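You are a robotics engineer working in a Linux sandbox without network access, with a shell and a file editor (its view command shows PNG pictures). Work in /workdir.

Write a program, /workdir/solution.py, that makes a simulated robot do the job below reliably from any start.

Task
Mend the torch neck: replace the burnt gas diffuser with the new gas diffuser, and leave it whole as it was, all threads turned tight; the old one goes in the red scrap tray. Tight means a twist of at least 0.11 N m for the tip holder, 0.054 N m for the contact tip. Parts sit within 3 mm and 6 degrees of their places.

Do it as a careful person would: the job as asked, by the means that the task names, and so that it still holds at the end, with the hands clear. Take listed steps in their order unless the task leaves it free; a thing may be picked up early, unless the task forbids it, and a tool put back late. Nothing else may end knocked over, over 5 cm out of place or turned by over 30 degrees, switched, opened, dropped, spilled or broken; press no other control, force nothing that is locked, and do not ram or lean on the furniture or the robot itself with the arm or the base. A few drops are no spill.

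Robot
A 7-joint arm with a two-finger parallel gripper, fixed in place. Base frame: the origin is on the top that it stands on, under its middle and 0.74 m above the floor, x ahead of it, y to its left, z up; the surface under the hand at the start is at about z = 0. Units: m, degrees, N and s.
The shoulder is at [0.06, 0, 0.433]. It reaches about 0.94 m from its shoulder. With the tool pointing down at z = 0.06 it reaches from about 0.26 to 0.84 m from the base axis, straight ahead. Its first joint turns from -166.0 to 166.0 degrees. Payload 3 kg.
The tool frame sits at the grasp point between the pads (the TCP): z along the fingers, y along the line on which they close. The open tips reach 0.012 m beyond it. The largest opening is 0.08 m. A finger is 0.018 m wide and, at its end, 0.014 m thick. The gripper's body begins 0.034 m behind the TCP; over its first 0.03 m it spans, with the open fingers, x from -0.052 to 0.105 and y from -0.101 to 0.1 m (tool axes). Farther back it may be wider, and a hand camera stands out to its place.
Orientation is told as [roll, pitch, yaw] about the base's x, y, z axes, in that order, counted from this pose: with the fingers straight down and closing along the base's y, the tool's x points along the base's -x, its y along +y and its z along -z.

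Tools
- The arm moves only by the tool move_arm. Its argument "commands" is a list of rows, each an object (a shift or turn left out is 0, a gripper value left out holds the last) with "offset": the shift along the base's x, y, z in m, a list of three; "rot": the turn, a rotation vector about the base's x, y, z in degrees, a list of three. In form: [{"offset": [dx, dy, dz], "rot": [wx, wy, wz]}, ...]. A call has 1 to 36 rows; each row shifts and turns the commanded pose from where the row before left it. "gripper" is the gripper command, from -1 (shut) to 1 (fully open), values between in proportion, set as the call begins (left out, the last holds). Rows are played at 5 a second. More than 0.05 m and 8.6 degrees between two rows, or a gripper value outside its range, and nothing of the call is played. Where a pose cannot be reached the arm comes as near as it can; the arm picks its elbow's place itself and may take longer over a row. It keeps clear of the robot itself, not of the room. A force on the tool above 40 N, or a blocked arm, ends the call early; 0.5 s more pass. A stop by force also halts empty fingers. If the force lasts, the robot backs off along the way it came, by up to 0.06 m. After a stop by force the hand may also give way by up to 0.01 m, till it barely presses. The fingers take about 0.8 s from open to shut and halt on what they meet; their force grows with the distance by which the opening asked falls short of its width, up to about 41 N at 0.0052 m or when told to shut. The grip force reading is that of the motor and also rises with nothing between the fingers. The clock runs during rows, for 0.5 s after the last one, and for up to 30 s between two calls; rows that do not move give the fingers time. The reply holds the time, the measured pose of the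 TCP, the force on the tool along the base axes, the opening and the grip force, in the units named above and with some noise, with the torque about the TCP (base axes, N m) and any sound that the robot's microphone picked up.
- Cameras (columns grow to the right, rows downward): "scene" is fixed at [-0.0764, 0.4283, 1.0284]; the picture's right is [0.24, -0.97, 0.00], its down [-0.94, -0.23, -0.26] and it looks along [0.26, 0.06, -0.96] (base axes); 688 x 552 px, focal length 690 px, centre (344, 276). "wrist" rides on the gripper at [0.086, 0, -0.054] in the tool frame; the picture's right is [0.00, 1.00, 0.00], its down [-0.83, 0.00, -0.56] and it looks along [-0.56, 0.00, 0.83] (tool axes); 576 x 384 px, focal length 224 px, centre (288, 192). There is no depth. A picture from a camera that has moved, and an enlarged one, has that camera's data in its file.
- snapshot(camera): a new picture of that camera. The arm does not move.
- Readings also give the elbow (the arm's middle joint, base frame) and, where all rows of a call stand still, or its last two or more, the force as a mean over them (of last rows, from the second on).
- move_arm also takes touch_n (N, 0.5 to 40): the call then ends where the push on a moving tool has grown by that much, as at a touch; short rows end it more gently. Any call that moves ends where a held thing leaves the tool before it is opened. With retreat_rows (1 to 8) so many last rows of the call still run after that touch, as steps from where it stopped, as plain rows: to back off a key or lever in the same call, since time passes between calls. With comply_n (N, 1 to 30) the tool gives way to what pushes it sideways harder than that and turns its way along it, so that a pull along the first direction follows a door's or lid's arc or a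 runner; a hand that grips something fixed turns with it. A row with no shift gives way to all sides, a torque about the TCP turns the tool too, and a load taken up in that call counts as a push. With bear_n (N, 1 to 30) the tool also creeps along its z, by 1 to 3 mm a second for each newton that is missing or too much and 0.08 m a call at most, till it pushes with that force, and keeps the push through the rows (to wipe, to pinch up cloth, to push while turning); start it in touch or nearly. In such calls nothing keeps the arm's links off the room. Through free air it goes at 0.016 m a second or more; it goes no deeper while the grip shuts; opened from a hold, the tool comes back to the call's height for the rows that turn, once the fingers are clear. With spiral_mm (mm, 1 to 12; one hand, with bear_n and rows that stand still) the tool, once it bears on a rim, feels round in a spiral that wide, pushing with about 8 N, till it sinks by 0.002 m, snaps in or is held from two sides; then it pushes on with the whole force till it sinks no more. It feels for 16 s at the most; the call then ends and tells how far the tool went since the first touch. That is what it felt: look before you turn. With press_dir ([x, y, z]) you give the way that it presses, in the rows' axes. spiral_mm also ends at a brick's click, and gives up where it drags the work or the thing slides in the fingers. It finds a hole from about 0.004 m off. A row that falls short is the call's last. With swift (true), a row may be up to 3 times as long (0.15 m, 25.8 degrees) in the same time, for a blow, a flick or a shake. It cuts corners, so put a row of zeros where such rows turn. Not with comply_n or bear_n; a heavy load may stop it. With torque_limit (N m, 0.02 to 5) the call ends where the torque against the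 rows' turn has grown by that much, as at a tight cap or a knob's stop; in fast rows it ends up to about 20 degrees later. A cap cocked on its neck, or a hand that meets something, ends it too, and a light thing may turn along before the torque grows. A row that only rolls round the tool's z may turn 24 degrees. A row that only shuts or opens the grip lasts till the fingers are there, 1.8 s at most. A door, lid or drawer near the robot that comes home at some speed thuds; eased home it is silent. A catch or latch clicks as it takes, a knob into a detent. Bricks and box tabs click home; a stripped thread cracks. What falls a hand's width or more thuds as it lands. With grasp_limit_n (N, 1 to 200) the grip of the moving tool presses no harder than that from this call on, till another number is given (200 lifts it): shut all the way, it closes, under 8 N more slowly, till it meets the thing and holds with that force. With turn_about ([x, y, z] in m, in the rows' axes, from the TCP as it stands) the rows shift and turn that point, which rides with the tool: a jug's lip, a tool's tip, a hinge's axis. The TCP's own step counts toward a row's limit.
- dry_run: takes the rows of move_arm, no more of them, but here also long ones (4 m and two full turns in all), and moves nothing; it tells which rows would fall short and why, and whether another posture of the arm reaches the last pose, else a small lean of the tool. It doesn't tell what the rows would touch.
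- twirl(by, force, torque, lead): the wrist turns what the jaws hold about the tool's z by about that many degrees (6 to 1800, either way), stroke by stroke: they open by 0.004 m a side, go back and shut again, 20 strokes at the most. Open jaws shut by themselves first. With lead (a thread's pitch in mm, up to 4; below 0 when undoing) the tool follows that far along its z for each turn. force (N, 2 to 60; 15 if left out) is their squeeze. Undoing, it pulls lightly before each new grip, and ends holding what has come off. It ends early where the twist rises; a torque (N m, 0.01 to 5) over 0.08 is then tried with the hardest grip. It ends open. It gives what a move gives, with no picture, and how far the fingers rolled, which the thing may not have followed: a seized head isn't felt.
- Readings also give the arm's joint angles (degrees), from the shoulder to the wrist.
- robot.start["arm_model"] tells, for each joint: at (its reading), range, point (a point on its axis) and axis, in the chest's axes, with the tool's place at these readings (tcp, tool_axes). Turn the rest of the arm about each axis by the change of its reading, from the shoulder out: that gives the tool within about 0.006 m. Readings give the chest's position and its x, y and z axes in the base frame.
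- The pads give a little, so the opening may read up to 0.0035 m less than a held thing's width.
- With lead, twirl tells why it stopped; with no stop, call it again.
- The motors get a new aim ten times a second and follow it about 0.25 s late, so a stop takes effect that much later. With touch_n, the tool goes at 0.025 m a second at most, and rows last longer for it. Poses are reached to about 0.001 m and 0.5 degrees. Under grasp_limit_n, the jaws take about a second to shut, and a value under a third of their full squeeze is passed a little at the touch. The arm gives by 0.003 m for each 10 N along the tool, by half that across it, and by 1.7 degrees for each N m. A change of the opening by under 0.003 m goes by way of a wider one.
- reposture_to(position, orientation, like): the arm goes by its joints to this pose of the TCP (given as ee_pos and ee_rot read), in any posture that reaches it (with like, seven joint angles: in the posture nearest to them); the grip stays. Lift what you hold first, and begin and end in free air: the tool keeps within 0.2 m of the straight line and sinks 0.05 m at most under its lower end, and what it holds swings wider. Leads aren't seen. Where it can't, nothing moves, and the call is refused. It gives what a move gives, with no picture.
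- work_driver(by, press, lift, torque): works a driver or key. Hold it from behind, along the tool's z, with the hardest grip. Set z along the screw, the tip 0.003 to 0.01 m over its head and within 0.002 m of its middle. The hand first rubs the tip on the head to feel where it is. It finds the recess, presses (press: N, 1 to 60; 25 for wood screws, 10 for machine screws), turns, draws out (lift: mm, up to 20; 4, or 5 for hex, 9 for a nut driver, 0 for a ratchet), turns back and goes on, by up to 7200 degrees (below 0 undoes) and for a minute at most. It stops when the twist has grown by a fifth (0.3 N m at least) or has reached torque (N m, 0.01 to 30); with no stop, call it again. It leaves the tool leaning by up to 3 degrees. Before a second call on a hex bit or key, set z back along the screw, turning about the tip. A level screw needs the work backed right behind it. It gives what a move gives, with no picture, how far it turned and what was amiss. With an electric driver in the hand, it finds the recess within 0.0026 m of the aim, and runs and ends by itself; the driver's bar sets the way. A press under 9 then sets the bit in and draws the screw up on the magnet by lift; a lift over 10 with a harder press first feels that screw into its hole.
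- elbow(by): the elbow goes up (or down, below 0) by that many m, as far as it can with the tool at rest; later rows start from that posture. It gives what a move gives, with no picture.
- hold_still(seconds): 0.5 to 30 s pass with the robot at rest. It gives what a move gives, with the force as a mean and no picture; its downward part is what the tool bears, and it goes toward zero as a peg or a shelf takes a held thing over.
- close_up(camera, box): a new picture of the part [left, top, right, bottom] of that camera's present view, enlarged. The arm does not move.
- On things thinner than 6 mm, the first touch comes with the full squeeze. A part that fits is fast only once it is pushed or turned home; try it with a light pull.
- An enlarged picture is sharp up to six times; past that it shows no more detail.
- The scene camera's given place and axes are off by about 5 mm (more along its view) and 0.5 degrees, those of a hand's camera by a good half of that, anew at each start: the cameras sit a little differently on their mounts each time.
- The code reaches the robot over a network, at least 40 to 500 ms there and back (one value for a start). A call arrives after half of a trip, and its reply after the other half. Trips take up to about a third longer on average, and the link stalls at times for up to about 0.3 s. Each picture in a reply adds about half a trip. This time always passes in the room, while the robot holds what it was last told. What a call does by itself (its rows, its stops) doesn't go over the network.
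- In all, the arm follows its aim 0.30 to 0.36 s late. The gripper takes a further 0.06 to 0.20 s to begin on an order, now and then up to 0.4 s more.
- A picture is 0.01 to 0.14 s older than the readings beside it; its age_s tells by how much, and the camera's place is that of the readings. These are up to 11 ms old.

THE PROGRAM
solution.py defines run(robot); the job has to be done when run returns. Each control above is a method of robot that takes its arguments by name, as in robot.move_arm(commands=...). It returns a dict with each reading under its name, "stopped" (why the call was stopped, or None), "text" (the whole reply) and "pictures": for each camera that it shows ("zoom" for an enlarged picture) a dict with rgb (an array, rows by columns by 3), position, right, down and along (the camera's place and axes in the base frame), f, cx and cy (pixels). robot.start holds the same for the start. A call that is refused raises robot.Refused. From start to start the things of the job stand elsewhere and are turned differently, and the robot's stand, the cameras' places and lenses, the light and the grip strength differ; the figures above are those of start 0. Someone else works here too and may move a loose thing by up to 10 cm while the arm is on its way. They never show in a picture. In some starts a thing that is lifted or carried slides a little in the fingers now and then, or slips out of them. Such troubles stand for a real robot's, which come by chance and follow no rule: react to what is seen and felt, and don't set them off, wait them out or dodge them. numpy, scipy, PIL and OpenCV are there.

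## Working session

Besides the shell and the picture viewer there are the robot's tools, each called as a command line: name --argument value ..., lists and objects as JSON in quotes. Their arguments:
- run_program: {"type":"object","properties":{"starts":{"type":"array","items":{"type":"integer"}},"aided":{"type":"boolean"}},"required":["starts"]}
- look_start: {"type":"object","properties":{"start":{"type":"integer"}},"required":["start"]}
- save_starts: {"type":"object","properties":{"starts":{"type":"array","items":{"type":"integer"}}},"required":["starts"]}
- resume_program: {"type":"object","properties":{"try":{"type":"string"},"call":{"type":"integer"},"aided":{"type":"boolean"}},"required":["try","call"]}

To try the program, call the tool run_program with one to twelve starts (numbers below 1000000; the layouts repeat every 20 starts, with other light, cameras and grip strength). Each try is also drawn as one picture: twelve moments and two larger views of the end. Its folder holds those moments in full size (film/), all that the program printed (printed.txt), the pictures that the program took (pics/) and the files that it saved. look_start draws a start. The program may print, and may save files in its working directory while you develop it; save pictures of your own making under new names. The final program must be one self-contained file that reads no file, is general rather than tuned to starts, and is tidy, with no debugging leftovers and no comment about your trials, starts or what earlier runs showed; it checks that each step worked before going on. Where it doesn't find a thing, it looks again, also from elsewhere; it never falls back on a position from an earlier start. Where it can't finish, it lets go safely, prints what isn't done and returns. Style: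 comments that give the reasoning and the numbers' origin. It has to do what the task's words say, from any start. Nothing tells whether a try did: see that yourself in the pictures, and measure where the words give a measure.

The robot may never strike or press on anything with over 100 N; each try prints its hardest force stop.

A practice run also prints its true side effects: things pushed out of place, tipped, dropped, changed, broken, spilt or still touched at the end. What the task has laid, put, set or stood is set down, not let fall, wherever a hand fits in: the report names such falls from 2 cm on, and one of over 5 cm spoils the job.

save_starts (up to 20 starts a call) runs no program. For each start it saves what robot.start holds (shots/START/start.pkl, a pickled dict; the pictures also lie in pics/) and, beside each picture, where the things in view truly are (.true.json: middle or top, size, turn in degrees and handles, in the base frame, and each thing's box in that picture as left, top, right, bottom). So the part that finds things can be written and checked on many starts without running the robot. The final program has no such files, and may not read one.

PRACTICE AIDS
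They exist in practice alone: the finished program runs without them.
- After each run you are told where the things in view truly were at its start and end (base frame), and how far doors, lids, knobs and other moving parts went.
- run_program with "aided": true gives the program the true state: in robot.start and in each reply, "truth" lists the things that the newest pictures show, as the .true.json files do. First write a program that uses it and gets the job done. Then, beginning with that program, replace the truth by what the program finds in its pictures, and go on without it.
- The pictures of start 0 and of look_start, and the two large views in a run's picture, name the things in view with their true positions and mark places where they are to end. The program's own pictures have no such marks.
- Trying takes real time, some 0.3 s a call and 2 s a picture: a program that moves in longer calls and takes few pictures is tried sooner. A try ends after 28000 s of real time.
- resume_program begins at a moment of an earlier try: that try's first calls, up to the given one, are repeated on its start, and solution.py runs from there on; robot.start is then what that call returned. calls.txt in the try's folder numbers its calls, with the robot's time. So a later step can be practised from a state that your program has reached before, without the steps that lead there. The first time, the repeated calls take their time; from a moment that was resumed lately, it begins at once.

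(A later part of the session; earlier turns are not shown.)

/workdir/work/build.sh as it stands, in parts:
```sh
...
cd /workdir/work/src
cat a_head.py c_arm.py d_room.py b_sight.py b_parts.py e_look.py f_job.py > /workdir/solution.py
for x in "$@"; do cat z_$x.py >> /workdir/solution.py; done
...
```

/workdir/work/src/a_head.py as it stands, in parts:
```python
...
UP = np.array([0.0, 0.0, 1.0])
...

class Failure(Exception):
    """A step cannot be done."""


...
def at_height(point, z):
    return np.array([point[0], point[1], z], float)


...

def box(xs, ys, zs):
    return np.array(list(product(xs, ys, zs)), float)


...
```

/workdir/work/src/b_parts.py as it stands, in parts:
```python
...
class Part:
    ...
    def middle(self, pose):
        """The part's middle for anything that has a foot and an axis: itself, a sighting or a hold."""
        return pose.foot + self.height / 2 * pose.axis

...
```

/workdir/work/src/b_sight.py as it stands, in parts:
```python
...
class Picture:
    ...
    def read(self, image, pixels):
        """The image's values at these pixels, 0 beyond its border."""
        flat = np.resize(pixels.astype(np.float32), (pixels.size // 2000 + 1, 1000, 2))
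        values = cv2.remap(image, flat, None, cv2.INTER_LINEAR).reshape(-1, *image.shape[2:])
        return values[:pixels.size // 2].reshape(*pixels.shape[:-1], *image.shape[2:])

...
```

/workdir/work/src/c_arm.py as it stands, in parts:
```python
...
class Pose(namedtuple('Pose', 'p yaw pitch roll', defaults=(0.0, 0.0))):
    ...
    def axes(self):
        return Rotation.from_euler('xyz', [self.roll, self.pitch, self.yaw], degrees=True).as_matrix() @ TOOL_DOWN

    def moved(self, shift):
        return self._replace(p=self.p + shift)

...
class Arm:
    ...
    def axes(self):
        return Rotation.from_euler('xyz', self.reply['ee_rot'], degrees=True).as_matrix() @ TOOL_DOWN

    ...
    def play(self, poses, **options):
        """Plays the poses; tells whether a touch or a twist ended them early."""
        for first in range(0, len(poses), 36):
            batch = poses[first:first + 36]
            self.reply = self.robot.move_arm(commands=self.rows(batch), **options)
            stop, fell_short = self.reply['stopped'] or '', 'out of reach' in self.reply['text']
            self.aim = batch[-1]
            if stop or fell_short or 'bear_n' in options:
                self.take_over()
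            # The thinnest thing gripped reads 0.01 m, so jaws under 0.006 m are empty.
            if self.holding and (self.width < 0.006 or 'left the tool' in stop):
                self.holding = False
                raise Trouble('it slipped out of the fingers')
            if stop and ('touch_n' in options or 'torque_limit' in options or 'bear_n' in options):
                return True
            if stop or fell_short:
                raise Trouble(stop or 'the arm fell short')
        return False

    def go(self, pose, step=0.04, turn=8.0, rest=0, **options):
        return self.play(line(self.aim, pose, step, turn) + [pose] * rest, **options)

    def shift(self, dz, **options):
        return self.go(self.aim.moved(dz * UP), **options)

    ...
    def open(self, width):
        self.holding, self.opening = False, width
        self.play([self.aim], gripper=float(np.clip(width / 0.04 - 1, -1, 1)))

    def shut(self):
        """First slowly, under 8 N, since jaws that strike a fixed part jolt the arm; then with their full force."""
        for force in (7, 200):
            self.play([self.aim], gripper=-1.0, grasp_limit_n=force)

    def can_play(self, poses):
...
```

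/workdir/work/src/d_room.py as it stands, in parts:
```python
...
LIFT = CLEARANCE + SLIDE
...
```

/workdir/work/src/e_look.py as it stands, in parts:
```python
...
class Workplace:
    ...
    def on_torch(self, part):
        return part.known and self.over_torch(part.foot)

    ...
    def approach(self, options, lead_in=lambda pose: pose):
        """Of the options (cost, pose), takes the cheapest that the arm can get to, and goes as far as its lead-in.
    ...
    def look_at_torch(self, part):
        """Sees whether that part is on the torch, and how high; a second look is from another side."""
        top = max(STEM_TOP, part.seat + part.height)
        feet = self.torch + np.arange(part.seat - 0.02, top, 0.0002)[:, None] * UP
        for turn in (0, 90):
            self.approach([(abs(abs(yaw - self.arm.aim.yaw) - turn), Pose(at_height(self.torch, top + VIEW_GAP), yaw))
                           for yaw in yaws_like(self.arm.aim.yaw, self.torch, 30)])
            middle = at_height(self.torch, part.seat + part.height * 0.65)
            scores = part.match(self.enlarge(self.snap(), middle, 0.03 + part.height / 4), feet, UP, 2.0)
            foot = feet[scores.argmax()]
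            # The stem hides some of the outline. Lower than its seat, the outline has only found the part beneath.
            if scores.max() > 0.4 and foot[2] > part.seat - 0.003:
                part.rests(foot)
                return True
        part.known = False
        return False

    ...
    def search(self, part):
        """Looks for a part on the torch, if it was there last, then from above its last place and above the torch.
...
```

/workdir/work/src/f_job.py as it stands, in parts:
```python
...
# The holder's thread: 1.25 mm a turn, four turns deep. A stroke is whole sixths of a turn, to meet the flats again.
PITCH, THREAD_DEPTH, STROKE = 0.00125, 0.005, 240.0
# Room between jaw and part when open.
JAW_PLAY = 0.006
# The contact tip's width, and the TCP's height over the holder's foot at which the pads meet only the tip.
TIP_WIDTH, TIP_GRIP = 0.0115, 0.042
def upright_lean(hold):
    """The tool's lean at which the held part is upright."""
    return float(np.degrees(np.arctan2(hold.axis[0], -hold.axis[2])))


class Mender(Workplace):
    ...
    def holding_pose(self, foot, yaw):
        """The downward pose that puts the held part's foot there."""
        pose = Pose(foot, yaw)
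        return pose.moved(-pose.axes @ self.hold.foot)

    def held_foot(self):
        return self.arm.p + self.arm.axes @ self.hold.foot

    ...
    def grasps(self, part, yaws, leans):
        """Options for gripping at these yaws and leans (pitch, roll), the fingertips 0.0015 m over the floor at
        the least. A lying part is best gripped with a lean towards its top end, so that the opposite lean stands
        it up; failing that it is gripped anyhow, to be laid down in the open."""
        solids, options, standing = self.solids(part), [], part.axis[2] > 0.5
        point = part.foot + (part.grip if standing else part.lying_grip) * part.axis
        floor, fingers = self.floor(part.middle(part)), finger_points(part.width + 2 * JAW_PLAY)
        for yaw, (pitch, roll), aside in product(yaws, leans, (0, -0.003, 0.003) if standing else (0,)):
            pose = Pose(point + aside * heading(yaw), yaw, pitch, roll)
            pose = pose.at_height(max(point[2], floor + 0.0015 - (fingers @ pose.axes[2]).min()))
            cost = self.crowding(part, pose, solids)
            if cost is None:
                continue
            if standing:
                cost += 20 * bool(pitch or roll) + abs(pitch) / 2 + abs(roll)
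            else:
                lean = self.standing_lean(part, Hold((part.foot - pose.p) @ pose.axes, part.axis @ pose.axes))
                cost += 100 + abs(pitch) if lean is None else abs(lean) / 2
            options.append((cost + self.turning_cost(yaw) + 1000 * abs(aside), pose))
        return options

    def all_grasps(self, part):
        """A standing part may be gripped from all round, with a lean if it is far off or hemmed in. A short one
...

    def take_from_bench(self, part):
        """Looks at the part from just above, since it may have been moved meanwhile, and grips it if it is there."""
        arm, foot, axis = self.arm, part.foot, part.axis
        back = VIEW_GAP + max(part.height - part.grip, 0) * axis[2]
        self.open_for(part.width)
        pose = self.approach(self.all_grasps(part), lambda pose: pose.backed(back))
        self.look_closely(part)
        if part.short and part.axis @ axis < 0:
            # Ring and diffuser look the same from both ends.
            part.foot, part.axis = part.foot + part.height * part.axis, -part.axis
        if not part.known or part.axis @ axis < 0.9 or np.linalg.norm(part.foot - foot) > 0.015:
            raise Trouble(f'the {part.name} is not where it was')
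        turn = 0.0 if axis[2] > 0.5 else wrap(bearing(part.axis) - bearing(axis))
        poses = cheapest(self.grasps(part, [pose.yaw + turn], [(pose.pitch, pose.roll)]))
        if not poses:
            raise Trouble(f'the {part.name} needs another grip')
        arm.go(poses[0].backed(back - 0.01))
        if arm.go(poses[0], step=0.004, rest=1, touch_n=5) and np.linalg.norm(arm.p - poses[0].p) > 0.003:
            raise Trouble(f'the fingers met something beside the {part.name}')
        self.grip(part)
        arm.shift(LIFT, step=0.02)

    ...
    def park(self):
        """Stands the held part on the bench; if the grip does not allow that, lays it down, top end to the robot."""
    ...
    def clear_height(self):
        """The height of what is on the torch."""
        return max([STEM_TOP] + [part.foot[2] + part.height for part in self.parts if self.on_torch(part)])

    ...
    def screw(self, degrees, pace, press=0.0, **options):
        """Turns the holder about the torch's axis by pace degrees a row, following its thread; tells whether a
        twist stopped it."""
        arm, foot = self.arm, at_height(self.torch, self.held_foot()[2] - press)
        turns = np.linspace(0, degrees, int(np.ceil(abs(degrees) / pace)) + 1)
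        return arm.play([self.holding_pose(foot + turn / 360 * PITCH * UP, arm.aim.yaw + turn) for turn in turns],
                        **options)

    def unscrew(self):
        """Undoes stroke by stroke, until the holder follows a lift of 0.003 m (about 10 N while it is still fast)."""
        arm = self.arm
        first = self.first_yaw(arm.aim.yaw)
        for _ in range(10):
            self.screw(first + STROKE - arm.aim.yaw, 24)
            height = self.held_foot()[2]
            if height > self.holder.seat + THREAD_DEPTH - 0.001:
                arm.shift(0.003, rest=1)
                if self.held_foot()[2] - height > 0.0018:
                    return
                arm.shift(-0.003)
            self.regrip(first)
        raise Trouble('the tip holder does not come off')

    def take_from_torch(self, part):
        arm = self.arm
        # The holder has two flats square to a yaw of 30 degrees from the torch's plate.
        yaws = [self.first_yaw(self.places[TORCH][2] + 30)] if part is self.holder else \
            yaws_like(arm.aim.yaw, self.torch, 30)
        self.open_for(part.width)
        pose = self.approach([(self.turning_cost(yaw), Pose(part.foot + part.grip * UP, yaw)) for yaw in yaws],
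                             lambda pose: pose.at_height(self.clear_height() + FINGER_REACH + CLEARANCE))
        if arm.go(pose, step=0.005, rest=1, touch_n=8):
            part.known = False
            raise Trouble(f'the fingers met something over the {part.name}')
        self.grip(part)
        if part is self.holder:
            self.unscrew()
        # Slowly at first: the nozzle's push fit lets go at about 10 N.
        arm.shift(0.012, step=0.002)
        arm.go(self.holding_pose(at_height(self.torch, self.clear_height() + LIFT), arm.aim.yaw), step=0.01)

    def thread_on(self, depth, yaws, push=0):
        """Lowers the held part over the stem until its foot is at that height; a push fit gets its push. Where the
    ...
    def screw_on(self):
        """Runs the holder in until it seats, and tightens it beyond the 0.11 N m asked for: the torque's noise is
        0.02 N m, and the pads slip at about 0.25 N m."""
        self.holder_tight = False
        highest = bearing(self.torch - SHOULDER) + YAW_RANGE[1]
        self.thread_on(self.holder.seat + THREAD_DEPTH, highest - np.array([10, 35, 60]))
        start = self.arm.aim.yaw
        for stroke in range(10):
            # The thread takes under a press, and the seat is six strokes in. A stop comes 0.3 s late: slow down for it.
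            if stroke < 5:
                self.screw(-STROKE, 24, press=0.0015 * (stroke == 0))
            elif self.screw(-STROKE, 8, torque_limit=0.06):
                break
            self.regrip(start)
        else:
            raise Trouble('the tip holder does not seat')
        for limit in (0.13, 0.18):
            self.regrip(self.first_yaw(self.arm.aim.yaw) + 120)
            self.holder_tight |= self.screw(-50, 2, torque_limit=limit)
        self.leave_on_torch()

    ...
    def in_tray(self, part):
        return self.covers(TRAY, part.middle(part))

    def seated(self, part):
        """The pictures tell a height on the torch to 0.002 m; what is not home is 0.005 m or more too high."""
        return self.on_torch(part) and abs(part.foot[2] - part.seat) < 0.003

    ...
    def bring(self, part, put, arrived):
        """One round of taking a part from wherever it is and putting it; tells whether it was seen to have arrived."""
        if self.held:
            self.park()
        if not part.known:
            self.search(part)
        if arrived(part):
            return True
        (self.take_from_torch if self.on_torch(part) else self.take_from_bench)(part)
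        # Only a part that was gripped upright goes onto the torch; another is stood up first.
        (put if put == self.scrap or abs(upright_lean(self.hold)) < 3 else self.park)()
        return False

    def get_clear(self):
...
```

View /workdir/work/a.png

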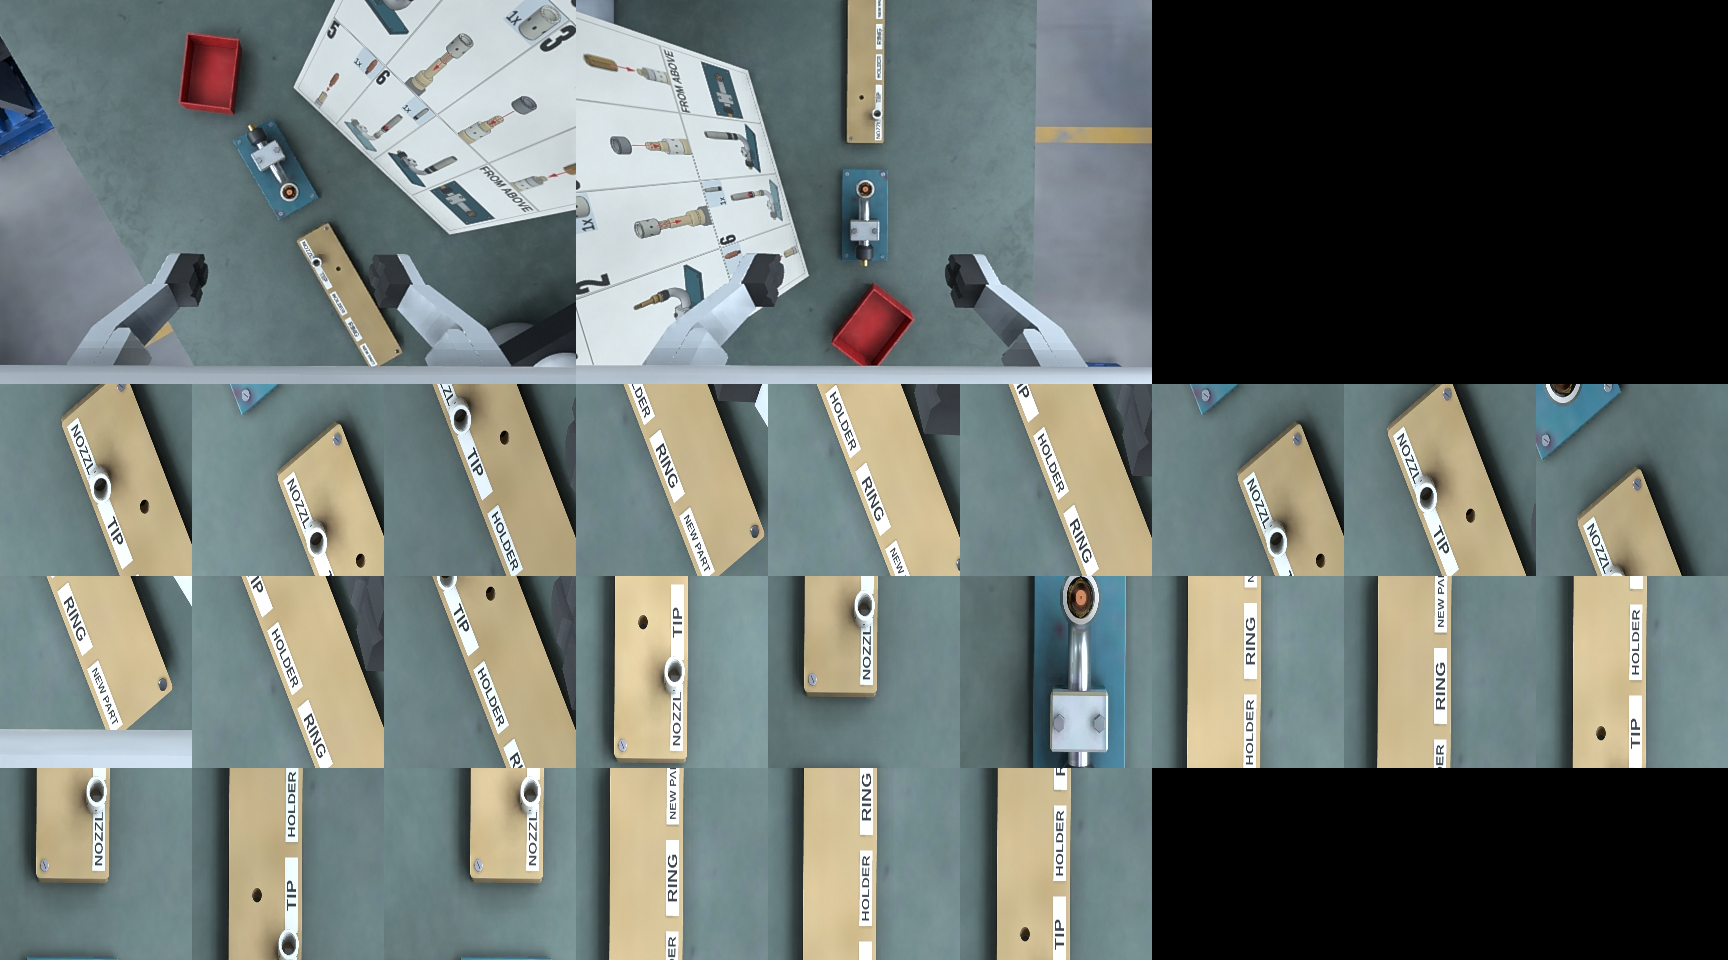

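```bash
cd /workdir/work/src; cat > ../sub.py <<'E'
def sub(p,*pairs):
    p='/workdir/work/src/'+p; s=open(p).read()
    for a,b in pairs:
        assert s.count(a)==1,(p,a,s.count(a))
        s=s.replace(a,b)
    open(p,'w').write(s)
E
cd ..; python - <<'E'
from sub import sub
sub('a_head.py',('''class Failure(Exception):''','''class Jolt(Trouble):
    """The robot stopped a call at its force limit."""


class Failure(Exception):'''))
sub('c_arm.py',
("""            if stop and ('touch_n'""","""            if 'passed its limit' in stop:
                raise Jolt('the force on the hand was too high')
            if stop and ('touch_n'"""),
('''        """First slowly, under 8 N, since jaws that strike a fixed part jolt the arm; then with their full force."""
        for force in (7, 200):
            self.play([self.aim], gripper=-1.0, grasp_limit_n=force)
''','''        """First slowly, under 8 N, so as to flick nothing away; then with the full force. That is as high as the
        robot's force limit, so squeezing a fixed part may end the call: the jaws are then told once more."""
        self.play([self.aim], gripper=-1.0, grasp_limit_n=7)
        try:
            self.play([self.aim], gripper=-1.0, grasp_limit_n=200)
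        except Jolt:
            self.play([self.aim], gripper=-1.0)

    def give_way(self):
        """Takes the side load off the tool: the arm gives 0.00015 m for each newton across it."""
        self.go(self.aim.moved(0.00015 * at_height(self.reply['force'], 0.0)))
'''))
sub('e_look.py',
("""        feet = self.torch + np.arange(part.seat - 0.02, top, 0.0002)[:, None] * UP
""",""),
("""            middle = at_height(self.torch, part.seat + part.height * 0.65)
""","""            middle = at_height(self.torch, part.seat + part.height * 0.65)
            # Up and down the stem, and 0.0015 m to either side for the camera's error.
            tries = box(np.linspace(-0.0015, 0.0015, 7), np.arange(part.seat - 0.02, top, 0.0002))
            feet = self.torch + tries @ [self.arm.axes[:, 1], UP]
"""),
("""            foot = feet[scores.argmax()]
            # The stem hides""","""            foot = at_height(self.torch, feet[scores.argmax(), 2])
            # The stem hides"""))
sub('a_head.py',("""def box(xs, ys, zs):
    return np.array(list(product(xs, ys, zs)), float)""","""def box(*values):
    \"\"\"All combinations of these xs, ys and zs; of two each, they are a box's corners.\"\"\"
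    return np.array(list(product(*values)), float)"""))
sub('f_job.py',
('''        twist stopped it."""
''','''        twist stopped it. After a jolt, the next stroke carries on."""
'''),
("""        return arm.play([self.holding_pose(foot + turn / 360 * PITCH * UP, arm.aim.yaw + turn) for turn in turns],
                        **options)
""","""        poses = [self.holding_pose(foot + turn / 360 * PITCH * UP, arm.aim.yaw + turn) for turn in turns]
        try:
            return arm.play(poses, **options)
        except Jolt:
            return False
"""),
("""        for _ in range(10):
            self.screw(first""","""        for _ in range(MOST_STROKES):
            self.screw(first"""),
("for stroke in range(10):","for stroke in range(MOST_STROKES):"),
("""PITCH, THREAD_DEPTH, STROKE = 0.00125, 0.005, 240.0
""","""PITCH, THREAD_DEPTH, STROKE = 0.00125, 0.005, 240.0
# Twice the six strokes that it takes.
MOST_STROKES = 12
"""),
("""            self.unscrew()
        # Slowly at first: the nozzle's push fit lets go at about 10 N.
        arm.shift(0.012, step=0.002)
        arm.go(self.holding_pose(at_height(self.torch, self.clear_height() + LIFT), arm.aim.yaw), step=0.01)
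""","""            self.unscrew()
        arm.give_way()
        # Slowly at first: the nozzle's push fit lets go at about 10 N.
        arm.shift(0.012, step=0.002)
        arm.shift(self.clear_height() + LIFT - self.held_foot()[2], step=0.01)
"""),
('''    def take_from_bench(self, part):
''','''    def hindrance(self, part, grasps):
        """The tallest other part under the palm (0.1 m to each side), if that leaves only awkward grips or none."""
        others = [other for other in self.parts if other is not part and self.on_bench(other)
                  and np.linalg.norm((other.middle(other) - part.middle(part))[:2]) < 0.1 + other.radius]
        if all(cost > AWKWARD for cost, _ in grasps):
            return max(others, key=lambda other: other.middle(other)[2], default=None)
        return None

    def take_from_bench(self, part, grasps):
'''),
("self.approach(self.all_grasps(part), lambda","self.approach(grasps, lambda"),
("cost += 20 * bool(pitch or roll)","cost += AWKWARD * bool(pitch or roll)"),
("""# The contact tip's width""","""# The cost of a grip that is not upright; a palm that is 0.005 m from something costs as much.
AWKWARD = 20
# The contact tip's width"""),
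('''    def seated(self''','''    def on_bench(self, part):
        return part.known and not self.on_torch(part) and not self.in_tray(part)

    def seated(self'''),
("""        if not part.known:
            self.search(part)
        if arrived(part):
            return True
        (self.take_from_torch if self.on_torch(part) else self.take_from_bench)(part)
        # Only a part that was gripped upright goes onto the torch; another is stood up first.
        (put if put == self.scrap or abs(upright_lean(self.hold)) < 3 else self.park)()
        return False
""","""        for other in (part, self.nozzle, self.holder, self.ring, self.new):
            if not other.known:
                self.search(other)
        if arrived(part):
            return True
        if self.on_torch(part):
            self.take_from_torch(part)
        else:
            grasps = self.all_grasps(part)
            other = self.hindrance(part, grasps)
            self.take_from_bench(other or part, self.all_grasps(other) if other else grasps)
        # What is only in the way is parked, and so is a part for the torch that was not gripped upright.
        if self.held is part and (put == self.scrap or abs(upright_lean(self.hold)) < 3):
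            put()
        else:
            self.park()
        return False
"""))
E
cat > src/z_drops.py <<'E'


def plan_drops(robot):
    P={0:[.3072,.3082],1:[.2758,.3528],2:[.4763,.0849],3:[.0582,.5182],4:[.4325,.22],5:[.1014,.4023],6:[.0394,.5178],7:[.3983,.2508],8:[-.2262,.3423],9:[.4283,-.2212],10:[.1897,.5065],11:[.1504,.4386],12:[.3416,.3428],13:[.3488,.4159],14:[.0892,.5258],15:[.3444,.2504],16:[.4313,.1018],17:[.2648,.3657],18:[.4796,.0733],19:[.3958,.1589]}
    n=min(P,key=lambda k:np.linalg.norm(np.subtract(P[k],robot.start['ee_pos'][:2])))
    N,H,R,B,W='nozzle','tip holder','spatter ring','burnt diffuser','new diffuser'
    plans=[[(N,'park',.5),(W,'thread_on',.4)],[(H,'park',.4),(R,'thread_on',.5)],[(R,'park',.3),(N,'thread_on',.6)],[(B,'scrap',.5),(H,'thread_on',.6)],
           [(N,'park',.25),(B,'scrap',.2)],[(W,'thread_on',.7),(H,'park',.7)]]
    say('layout',n,plans[n%6]); return list(plans[n%6])
E
cd /workdir; work/build.sh dev drops;  awk 'length>120{print FILENAME": "FNR": "length}' work/src/[a-f]*.py
```

```text
1583 /workdir/solution.py
```

run_program --starts '[0,1,2,3,4,5,6,7,14,15,16,17]' --aided true

```text
start 0: the program ran to its end; ended at 801 s after 363 calls; force stops 0; side effects: none; picture: runs/030_start0/film.png
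truly, at the start (base frame, m): new gas diffuser middle [0.211, 0.432, 0.022], turned -36.0 degrees; contact tip middle [0.19, 0.55, 0.161], turned -90.0 degrees; gas nozzle middle [0.19, 0.55, 0.133], turned -90.0 degrees; red scrap tray top [0.075, 0.715, 0.004], turned -106.0 degrees
truly, at the end (base frame, m): contact tip middle [0.19, 0.55, 0.161], turned 96.0 degrees; gas nozzle middle [0.19, 0.55, 0.133], turned -91.0 degrees; burnt gas diffuser middle [0.077, 0.717, 0.012], turned -130.0 degrees; red scrap tray top [0.075, 0.715, 0.004], turned -106.0 degrees
Trying again: it slipped out of the fingers.
Trying again: it slipped out of the fingers.
Trying again: it slipped out of the fingers.
The torch is mended and the burnt diffuser is scrapped.

start 1: the program ran to its end; ended at 797 s after 364 calls; force stops 1, the hardest at 40 N; side effects: none; picture: runs/030_start1/film.png
truly, at the start (base frame, m): new gas diffuser middle [0.34, 0.217, 0.008], turned -54.0 degrees; contact tip middle [0.24, 0.5, 0.161], turned -90.0 degrees; gas nozzle middle [0.24, 0.5, 0.133], turned -90.0 degrees; red scrap tray top [0.162, 0.722, 0.004], turned -75.0 degrees
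truly, at the end (base frame, m): contact tip middle [0.24, 0.5, 0.161], turned -81.0 degrees; gas nozzle middle [0.24, 0.5, 0.133], turned -90.0 degrees; burnt gas diffuser middle [0.161, 0.724, 0.012], turned -70.0 degrees; red scrap tray top [0.162, 0.722, 0.004], turned -75.0 degrees
Trying again: it slipped out of the fingers.
Trying again: it slipped out of the fingers.
The torch is mended and the burnt diffuser is scrapped.

start 2: the program ran to its end; ended at 709 s after 259 calls; force stops 0; side effects: none; picture: runs/030_start2/film.png
truly, at the start (base frame, m): new gas diffuser middle [0.817, 0.187, 0.022], turned -7.0 degrees; gas nozzle middle [0.55, 0.19, 0.133], turned 0.0 degrees; red scrap tray top [0.38, 0.278, 0.004], turned 39.0 degrees
truly, at the end (base frame, m): new gas diffuser middle [0.55, 0.19, 0.108], turned -14.0 degrees; spatter ring middle [0.579, 0.169, 0.013], turned 4.0 degrees; tip holder middle [0.56, 0.067, 0.009], turned 179.0 degrees; contact tip middle [0.56, 0.09, 0.007], turned 179.0 degrees; gas nozzle middle [0.55, 0.03, 0.049], turned 2.0 degrees; burnt gas diffuser middle [0.373, 0.289, 0.012], turned -30.0 degrees; red scrap tray top [0.38, 0.278, 0.004], turned 39.0 degrees
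Trying again: it slipped out of the fingers.
Trying again: it slipped out of the fingers.
Trying again: it slipped out of the fingers.
Trying again: the hand cannot get there.
Trying again: the hand cannot get there.
Trying again: the hand cannot get there.
Trying again: the hand cannot get there.
Trying again: the hand cannot get there.
Trying again: the hand cannot get there.
Trying again: the hand cannot get there.
Trying again: the hand cannot get there.
Trying again: the hand cannot get there.
Trying again: the hand cannot get there.
Trying again: the hand cannot get there.
Trying again: the hand cannot get there.
Trying again: the hand cannot get there.
Trying again: the hand cannot get there.
Trying again: the hand cannot get there.
Cannot put the spatter ring on: it went wrong time and again.
Not done: put the spatter ring on; screw the tip holder tight; tighten the contact tip; push the nozzle on.

start 3: the program ran to its end; ended at 963 s after 300 calls; force stops 0; side effects: torch burnt was dropped, not set down; picture: runs/030_start3/film.png
truly, at the start (base frame, m): new gas diffuser middle [0.26, 0.357, 0.008], turned -111.0 degrees; contact tip middle [0.19, 0.45, 0.161], turned -90.0 degrees; gas nozzle middle [0.19, 0.45, 0.133], turned -90.0 degrees; red scrap tray top [0.249, 0.681, 0.004], turned -55.0 degrees
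truly, at the end (base frame, m): spatter ring middle [0.19, 0.45, 0.121], turned -90.0 degrees; gas nozzle middle [0.03, 0.449, 0.049], turned -90.0 degrees; burnt gas diffuser middle [0.221, 0.566, 0.016], turned -89.0 degrees; red scrap tray top [0.249, 0.681, 0.004], turned -55.0 degrees
Trying again: it slipped out of the fingers.
Trying again: the hand cannot get there.
Trying again: the hand cannot get there.
Trying again: the hand cannot get there.
Trying again: the hand cannot get there.
Trying again: the hand cannot get there.
Trying again: the hand cannot get there.
Trying again: the hand cannot get there.
Trying again: the hand cannot get there.
Trying again: the hand cannot get there.
Trying again: the hand cannot get there.
Trying again: the hand cannot get there.
Trying again: the hand cannot get there.
Trying again: the hand cannot get there.
Trying again: the hand cannot get there.
Cannot scrap the burnt diffuser: it went wrong time and again.
Trying again: the spatter ring is not where it was.
Trying again: it slipped out of the fingers.
Trying again: the hand cannot get there.
Trying again: the hand cannot get there.
Trying again: the hand cannot get there.
Trying again: the hand cannot get there.
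Trying again: the hand cannot get there.
Trying again: the hand cannot get there.
Trying again: the hand cannot get there.
Trying again: the hand cannot get there.
Trying again: the hand cannot get there.
Trying again: the hand cannot get there.
Trying again: the hand cannot get there.
Trying again: the hand cannot get there.
Trying again: the hand cannot get there.
Trying again: the hand cannot get there.
Cannot screw the tip holder tight: it went wrong time and again.
Not done: scrap the burnt diffuser; screw the tip holder tight; tighten the contact tip; push the nozzle on.

start 4: the program ran to its end; ended at 763 s after 287 calls; force stops 0; side effects: torch burnt was dropped, not set down; picture: runs/030_start4/film.png
truly, at the start (base frame, m): new gas diffuser middle [0.184, 0.366, 0.008], turned -53.0 degrees; contact tip middle [0.24, 0.5, 0.161], turned -90.0 degrees; gas nozzle middle [0.24, 0.5, 0.133], turned -90.0 degrees; red scrap tray top [0.138, 0.629, 0.004], turned -97.0 degrees
truly, at the end (base frame, m): new gas diffuser middle [0.24, 0.5, 0.108], turned -54.0 degrees; spatter ring middle [0.24, 0.5, 0.121], turned -110.0 degrees; tip holder middle [0.294, 0.506, 0.01], turned 20.0 degrees; contact tip middle [0.296, 0.528, 0.007], turned 20.0 degrees; gas nozzle middle [0.044, 0.462, 0.049], turned -67.0 degrees; burnt gas diffuser middle [0.175, 0.541, 0.008], turned -115.0 degrees; red scrap tray top [0.138, 0.629, 0.004], turned -96.0 degrees
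Trying again: it slipped out of the fingers.
Trying again: it slipped out of the fingers.
Trying again: it slipped out of the fingers.
Trying again: the hand cannot get there.
Trying again: the hand cannot get there.
Trying again: the hand cannot get there.
Trying again: the hand cannot get there.
Trying again: the hand cannot get there.
Trying again: the hand cannot get there.
Trying again: the hand cannot get there.
Trying again: the hand cannot get there.
Trying again: the hand cannot get there.
Trying again: the hand cannot get there.
Trying again: the hand cannot get there.
Trying again: the hand cannot get there.
Trying again: the hand cannot get there.
Cannot scrap the burnt diffuser: it went wrong time and again.
Trying again: the hand cannot get there.
Trying again: the hand cannot get there.
Trying again: the hand cannot get there.
Trying again: the hand cannot get there.
Trying again: the hand cannot get there.
Trying again: the hand cannot get there.
Trying again: the hand cannot get there.
Trying again: the hand cannot get there.
Trying again: the hand cannot get there.
Trying again: the hand cannot get there.
Trying again: the hand cannot get there.
Trying again: the hand cannot get there.
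Trying again: the hand cannot get there.
Trying again: the hand cannot get there.
Trying again: the hand cannot get there.
Cannot screw the tip holder tight: it went wrong time and again.
Not done: scrap the burnt diffuser; screw the tip holder tight; tighten the contact tip; push the nozzle on.

start 5: the program ran to its end; ended at 602 s after 346 calls; force stops 1, the hardest at 40 N; side effects: none; picture: runs/030_start5/film.png
truly, at the start (base frame, m): new gas diffuser middle [0.347, 0.147, 0.008], turned -20.0 degrees; contact tip middle [0.24, 0.4, 0.161], turned -90.0 degrees; gas nozzle middle [0.24, 0.4, 0.133], turned -90.0 degrees; red scrap tray top [0.15, 0.565, 0.004], turned -119.0 degrees; scrap tray middle [0.15, 0.565, 0.015], turned -119.0 degrees
truly, at the end (base frame, m): new gas diffuser middle [0.647, 0.296, 0.01], turned -90.0 degrees; spatter ring middle [-0.002, 0.601, 0.005], turned -89.0 degrees; tip holder middle [0.1, 0.48, 0.013], turned 151.0 degrees; contact tip middle [0.1, 0.48, 0.036], turned 151.0 degrees; gas nozzle middle [0.079, 0.4, 0.049], turned -90.0 degrees; burnt gas diffuser middle [0.15, 0.562, 0.012], turned 150.0 degrees; red scrap tray top [0.15, 0.565, 0.004], turned -119.0 degrees
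Trying again: it slipped out of the fingers.
Trying again: it slipped out of the fingers.
Trying again: the new diffuser is not where it was.
Trying again: the hand cannot get there.
Trying again: the hand cannot get there.
Trying again: the hand cannot get there.
Trying again: the hand cannot get there.
Trying again: the hand cannot get there.
Trying again: the hand cannot get there.
Trying again: the hand cannot get there.
Trying again: the hand cannot get there.
Trying again: the hand cannot get there.
Trying again: the hand cannot get there.
Trying again: the hand cannot get there.
Trying again: the hand cannot get there.
Trying again: the hand cannot get there.
Cannot put the new diffuser on: it went wrong time and again.
Not done: put the new diffuser on; put the spatter ring on; screw the tip holder tight; tighten the contact tip; push the nozzle on.

start 6: the program ran to its end; ended at 614 s after 186 calls; force stops 2, the hardest at 40 N; side effects: none; picture: runs/030_start6/film.png
truly, at the start (base frame, m): new gas diffuser middle [0.098, 0.32, 0.008], turned 176.0 degrees; gas nozzle middle [0.19, 0.4, 0.133], turned -90.0 degrees; red scrap tray top [0.226, 0.663, 0.004], turned -91.0 degrees; scrap tray middle [0.226, 0.663, 0.015], turned -91.0 degrees
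truly, at the end (base frame, m): new gas diffuser middle [0.087, 0.312, 0.008], turned 174.0 degrees; spatter ring middle [-0.069, 0.4, 0.005], turned -90.0 degrees; tip holder middle [0.029, 0.54, 0.013], turned 150.0 degrees; contact tip middle [0.029, 0.54, 0.036], turned 150.0 degrees; gas nozzle middle [0.109, 0.356, 0.014], turned 33.0 degrees; burnt gas diffuser middle [0.226, 0.664, 0.012], turned -90.0 degrees; red scrap tray top [0.226, 0.663, 0.004], turned -91.0 degrees; leaflet middle [0.409, 0.531, 0.133], turned -96.0 degrees; scrap tray middle [0.226, 0.663, 0.015], turned -91.0 degrees
Trying again: it slipped out of the fingers.
Trying again: the hand cannot get there.
Trying again: the hand cannot get there.
Trying again: the hand cannot get there.
Trying again: the hand cannot get there.
Trying again: the hand cannot get there.
Trying again: the hand cannot get there.
Trying again: the hand cannot get there.
Trying again: the hand cannot get there.
Trying again: the hand cannot get there.
Trying again: the hand cannot get there.
Trying again: the hand cannot get there.
Trying again: the hand cannot get there.
Trying again: the hand cannot get there.
Trying again: the hand cannot get there.
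Trying again: the hand cannot get there.
Cannot put the new diffuser on: it went wrong time and again.
Not done: put the new diffuser on; put the spatter ring on; screw the tip holder tight; tighten the contact tip; push the nozzle on.

start 7: the program ran to its end; ended at 795 s after 244 calls; force stops 2, the hardest at 40 N; side effects: none; picture: runs/030_start7/film.png
truly, at the start (base frame, m): new gas diffuser middle [0.311, 0.308, 0.008], turned -133.0 degrees; contact tip middle [0.24, 0.5, 0.161], turned -90.0 degrees; gas nozzle middle [0.24, 0.5, 0.133], turned -90.0 degrees; red scrap tray top [0.198, 0.765, 0.004], turned -73.0 degrees; leaflet middle [0.459, 0.561, 0.133], turned -96.0 degrees
truly, at the end (base frame, m): new gas diffuser middle [0.24, 0.5, 0.108], turned -132.0 degrees; spatter ring middle [0.189, 0.439, 0.005], turned -90.0 degrees; tip holder middle [0.219, 0.471, 0.021], turned 150.0 degrees; contact tip middle [0.219, 0.471, 0.044], turned 150.0 degrees; gas nozzle middle [0.08, 0.501, 0.049], turned -90.0 degrees; leaflet middle [0.459, 0.561, 0.133], turned -96.0 degrees
Trying again: it slipped out of the fingers.
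Trying again: it slipped out of the fingers.
Trying again: the hand cannot get there.
Trying again: the hand cannot get there.
Trying again: the hand cannot get there.
Trying again: the hand cannot get there.
Trying again: the hand cannot get there.
Trying again: the hand cannot get there.
Trying again: the hand cannot get there.
Trying again: the hand cannot get there.
Trying again: the hand cannot get there.
Trying again: the hand cannot get there.
Trying again: the hand cannot get there.
Trying again: the hand cannot get there.
Trying again: the hand cannot get there.
Trying again: the hand cannot get there.
Cannot put the spatter ring on: it went wrong time and again.
Not done: put the spatter ring on; screw the tip holder tight; tighten the contact tip; push the nozzle on.

start 14: the program ran to its end; ended at 749 s after 337 calls; force stops 1, the hardest at 40 N; side effects: none; picture: runs/030_start14/film.png
truly, at the start (base frame, m): new gas diffuser middle [0.287, 0.358, 0.008], turned -121.0 degrees; contact tip middle [0.19, 0.55, 0.161], turned -90.0 degrees; gas nozzle middle [0.19, 0.55, 0.133], turned -90.0 degrees; red scrap tray top [0.196, 0.803, 0.004], turned -69.0 degrees
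truly, at the end (base frame, m): new gas diffuser middle [0.19, 0.55, 0.108], turned -121.0 degrees; spatter ring middle [0.19, 0.551, 0.121], turned -91.0 degrees; tip holder middle [0.19, 0.55, 0.138], turned -28.0 degrees; contact tip middle [0.19, 0.55, 0.161], turned -27.0 degrees; gas nozzle middle [0.146, 0.576, 0.032], turned -75.0 degrees; burnt gas diffuser middle [0.208, 0.779, 0.012], turned -69.0 degrees; red scrap tray top [0.196, 0.802, 0.004], turned -69.0 degrees
Trying again: it slipped out of the fingers.
Trying again: it slipped out of the fingers.
Trying again: the hand cannot get there.
Trying again: the hand cannot get there.
Trying again: the hand cannot get there.
Trying again: the hand cannot get there.
Trying again: the hand cannot get there.
Trying again: the hand cannot get there.
Trying again: the hand cannot get there.
Trying again: the hand cannot get there.
Trying again: the hand cannot get there.
Trying again: the hand cannot get there.
Trying again: the hand cannot get there.
Trying again: the hand cannot get there.
Trying again: the hand cannot get there.
Trying again: the hand cannot get there.
Cannot push the nozzle on: it went wrong time and again.
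Not done: push the nozzle on.

start 15: the program ran to its end; ended at 776 s after 376 calls; force stops 0; side effects: none; picture: runs/030_start15/film.png
truly, at the start (base frame, m): new gas diffuser middle [0.27, 0.17, 0.008], turned -29.0 degrees; contact tip middle [0.19, 0.55, 0.161], turned -90.0 degrees; gas nozzle middle [0.19, 0.55, 0.133], turned -90.0 degrees; red scrap tray top [0.152, 0.786, 0.004], turned -113.0 degrees
truly, at the end (base frame, m): contact tip middle [0.19, 0.55, 0.161], turned 143.0 degrees; gas nozzle middle [0.19, 0.55, 0.133], turned -90.0 degrees; burnt gas diffuser middle [0.137, 0.758, 0.012], turned 72.0 degrees; red scrap tray top [0.152, 0.787, 0.004], turned -113.0 degrees
Trying again: it slipped out of the fingers.
Trying again: it slipped out of the fingers.
The torch is mended and the burnt diffuser is scrapped.

start 16: the program ran to its end; ended at 1278 s after 593 calls; force stops 10, the hardest at 72 N; side effects: none; picture: runs/030_start16/film.png
truly, at the start (base frame, m): new gas diffuser middle [0.397, 0.058, 0.008], turned 103.0 degrees; contact tip middle [0.523, 0.255, 0.161], turned -135.0 degrees; gas nozzle middle [0.523, 0.255, 0.133], turned -135.0 degrees; red scrap tray top [0.663, 0.466, 0.004], turned -158.0 degrees
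truly, at the end (base frame, m): new gas diffuser middle [0.422, 0.374, 0.008], turned 96.0 degrees; gas nozzle middle [0.523, 0.256, 0.133], turned -176.0 degrees; red scrap tray top [0.663, 0.466, 0.004], turned -158.0 degrees
Trying again: it slipped out of the fingers.
Trying again: the jaws did not get the tip holder.
Trying again: the force on the hand was too high.
Trying again: the force on the hand was too high.
Trying again: the fingers met something over the spatter ring.
Trying again: the force on the hand was too high.
Trying again: the force on the hand was too high.
Trying again: the fingers met something over the burnt diffuser.
Trying again: the force on the hand was too high.
Trying again: the new diffuser does not go on.
Trying again: the force on the hand was too high.
Trying again: the new diffuser does not go on.
Trying again: the new diffuser does not go on.
Trying again: the new diffuser does not go on.
Trying again: the force on the hand was too high.
Trying again: the new diffuser does not go on.
Trying again: the new diffuser does not go on.
Trying again: the force on the hand was too high.
Trying again: the new diffuser does not go on.
Trying again: the force on the hand was too high.
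Trying again: the new diffuser does not go on.
Trying again: the new diffuser does not go on.
Trying again: the force on the hand was too high.
Cannot put the new diffuser on: it went wrong time and again.
Not done: put the new diffuser on; put the spatter ring on; screw the tip holder tight; tighten the contact tip; push the nozzle on.

start 17: the program ran to its end; ended at 578 s after 198 calls; force stops 0; side effects: none; picture: runs/030_start17/film.png
truly, at the start (base frame, m): new gas diffuser middle [0.26, 0.272, 0.022], turned -49.0 degrees; contact tip middle [0.24, 0.4, 0.161], turned -90.0 degrees; gas nozzle middle [0.24, 0.4, 0.133], turned -90.0 degrees; red scrap tray top [0.286, 0.679, 0.004], turned -51.0 degrees
truly, at the end (base frame, m): new gas diffuser middle [0.247, 0.35, 0.008], turned -47.0 degrees; spatter ring middle [0.08, 0.559, 0.005], turned -90.0 degrees; tip holder middle [0.375, 0.421, 0.009], turned -13.0 degrees; contact tip middle [0.381, 0.442, 0.007], turned -13.0 degrees; gas nozzle middle [0.082, 0.399, 0.049], turned -90.0 degrees; burnt gas diffuser middle [0.287, 0.68, 0.012], turned -89.0 degrees; red scrap tray top [0.286, 0.679, 0.004], turned -51.0 degrees
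Trying again: it slipped out of the fingers.
Trying again: it slipped out of the fingers.
Trying again: the hand cannot get there.
Trying again: the hand cannot get there.
Trying again: the hand cannot get there.
Trying again: the hand cannot get there.
Trying again: the hand cannot get there.
Trying again: the hand cannot get there.
Trying again: the hand cannot get there.
Trying again: the hand cannot get there.
Trying again: the hand cannot get there.
Trying again: the hand cannot get there.
Trying again: the hand cannot get there.
Trying again: the hand cannot get there.
Trying again: the hand cannot get there.
Trying again: the hand cannot get there.
Cannot put the new diffuser on: it went wrong time and again.
Not done: put the new diffuser on; put the spatter ring on; screw the tip holder tight; tighten the contact tip; push the nozzle on.
```

```bash
cd /workdir && ls . work work/src runs | head -150 && cat work/build.sh work/tr.sh && wc -l work/src/*
```

```text
.:
pics
runs
shots
solution.py
start0
work

runs:
002_start1
003_start7
004_start7
005_start7
006_start7
007_start7
008_start7
009_start7
010_start7
011_start7
012_start7
013_start7
014_start7
015_start7
016_start7
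017_start7
018_start7
019_start7
020_start7
021_start0
021_start1
021_start2
022_start10
022_start11
022_start12
022_start13
022_start14
022_start15
022_start3
022_start4
022_start5
022_start6
022_start8
022_start9
023_start0
023_start13
023_start7
023_start8
024_start8
025_start1
025_start10
025_start11
025_start12
025_start14
025_start2
025_start3
025_start4
025_start5
025_start6
025_start8
025_start9
026_start8
027_start8
028_start10
028_start11
028_start12
028_start15
028_start16
028_start17
028_start18
028_start19
028_start2
028_start3
028_start8
028_start9
029_start17
030_start0
030_start1
030_start14
030_start15
030_start16
030_start17
030_start2
030_start3
030_start4
030_start5
030_start6
030_start7

work:
a.png
base.py
build.sh
data.py
e1.py
e2.py
geo.py
lib.py
m0.png
m1.png
m2.png
m3.png
m4.png
mont.py
off.pkl
src
src_025
sub.py
t_9.py
t_cal.py
t_col.py
t_hand.py
t_hand2.py
t_hand3.py
t_hand4.py
t_lay.py
t_leaf.py
t_lt.py
t_ly.py
t_mask.py
t_new.py
t_pale.py
t_post.py
t_prof.py
t_prof2.py
t_rack.py
t_rack2.py
t_rh.py
t_search.py
t_wall.py
tr.sh

work/src:
a_head.py
b_parts.py
b_sight.py
c_arm.py
d_room.py
e_look.py
f_job.py
z_dev.py
z_drops.py
z_survey.py
#!/bin/bash
cd /workdir/work/src
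cat a_head.py c_arm.py d_room.py b_sight.py b_parts.py e_look.py f_job.py > /workdir/solution.py
for x in "$@"; do cat z_$x.py >> /workdir/solution.py; done
python -c "import ast;ast.parse(open('/workdir/solution.py').read())" && wc -l /workdir/solution.py
python -m pyflakes /workdir/solution.py 2>/dev/null | head
#!/bin/bash
# compact trace
sed -e 's/stopped in row \([0-9]*\): the force on the tool changed by as much as was ask/row \1 touch/' -e 's/stopped in row \([0-9]*\): the torque grew by the amount asked.*/row \1 twist/' -e "s/the force on the tool passed its limit at 40 N.*/FORCE40/" -e 's/ move_arm//' -e 's/None None None F None Tz 0 w None//' "$1/trace.txt" | cut -c1-230
   69 work/src/a_head.py
  168 work/src/b_parts.py
  186 work/src/b_sight.py
  183 work/src/c_arm.py
  105 work/src/d_room.py
  278 work/src/e_look.py
  484 work/src/f_job.py
  101 work/src/z_dev.py
    9 work/src/z_drops.py
   92 work/src/z_survey.py
 1675 total
```

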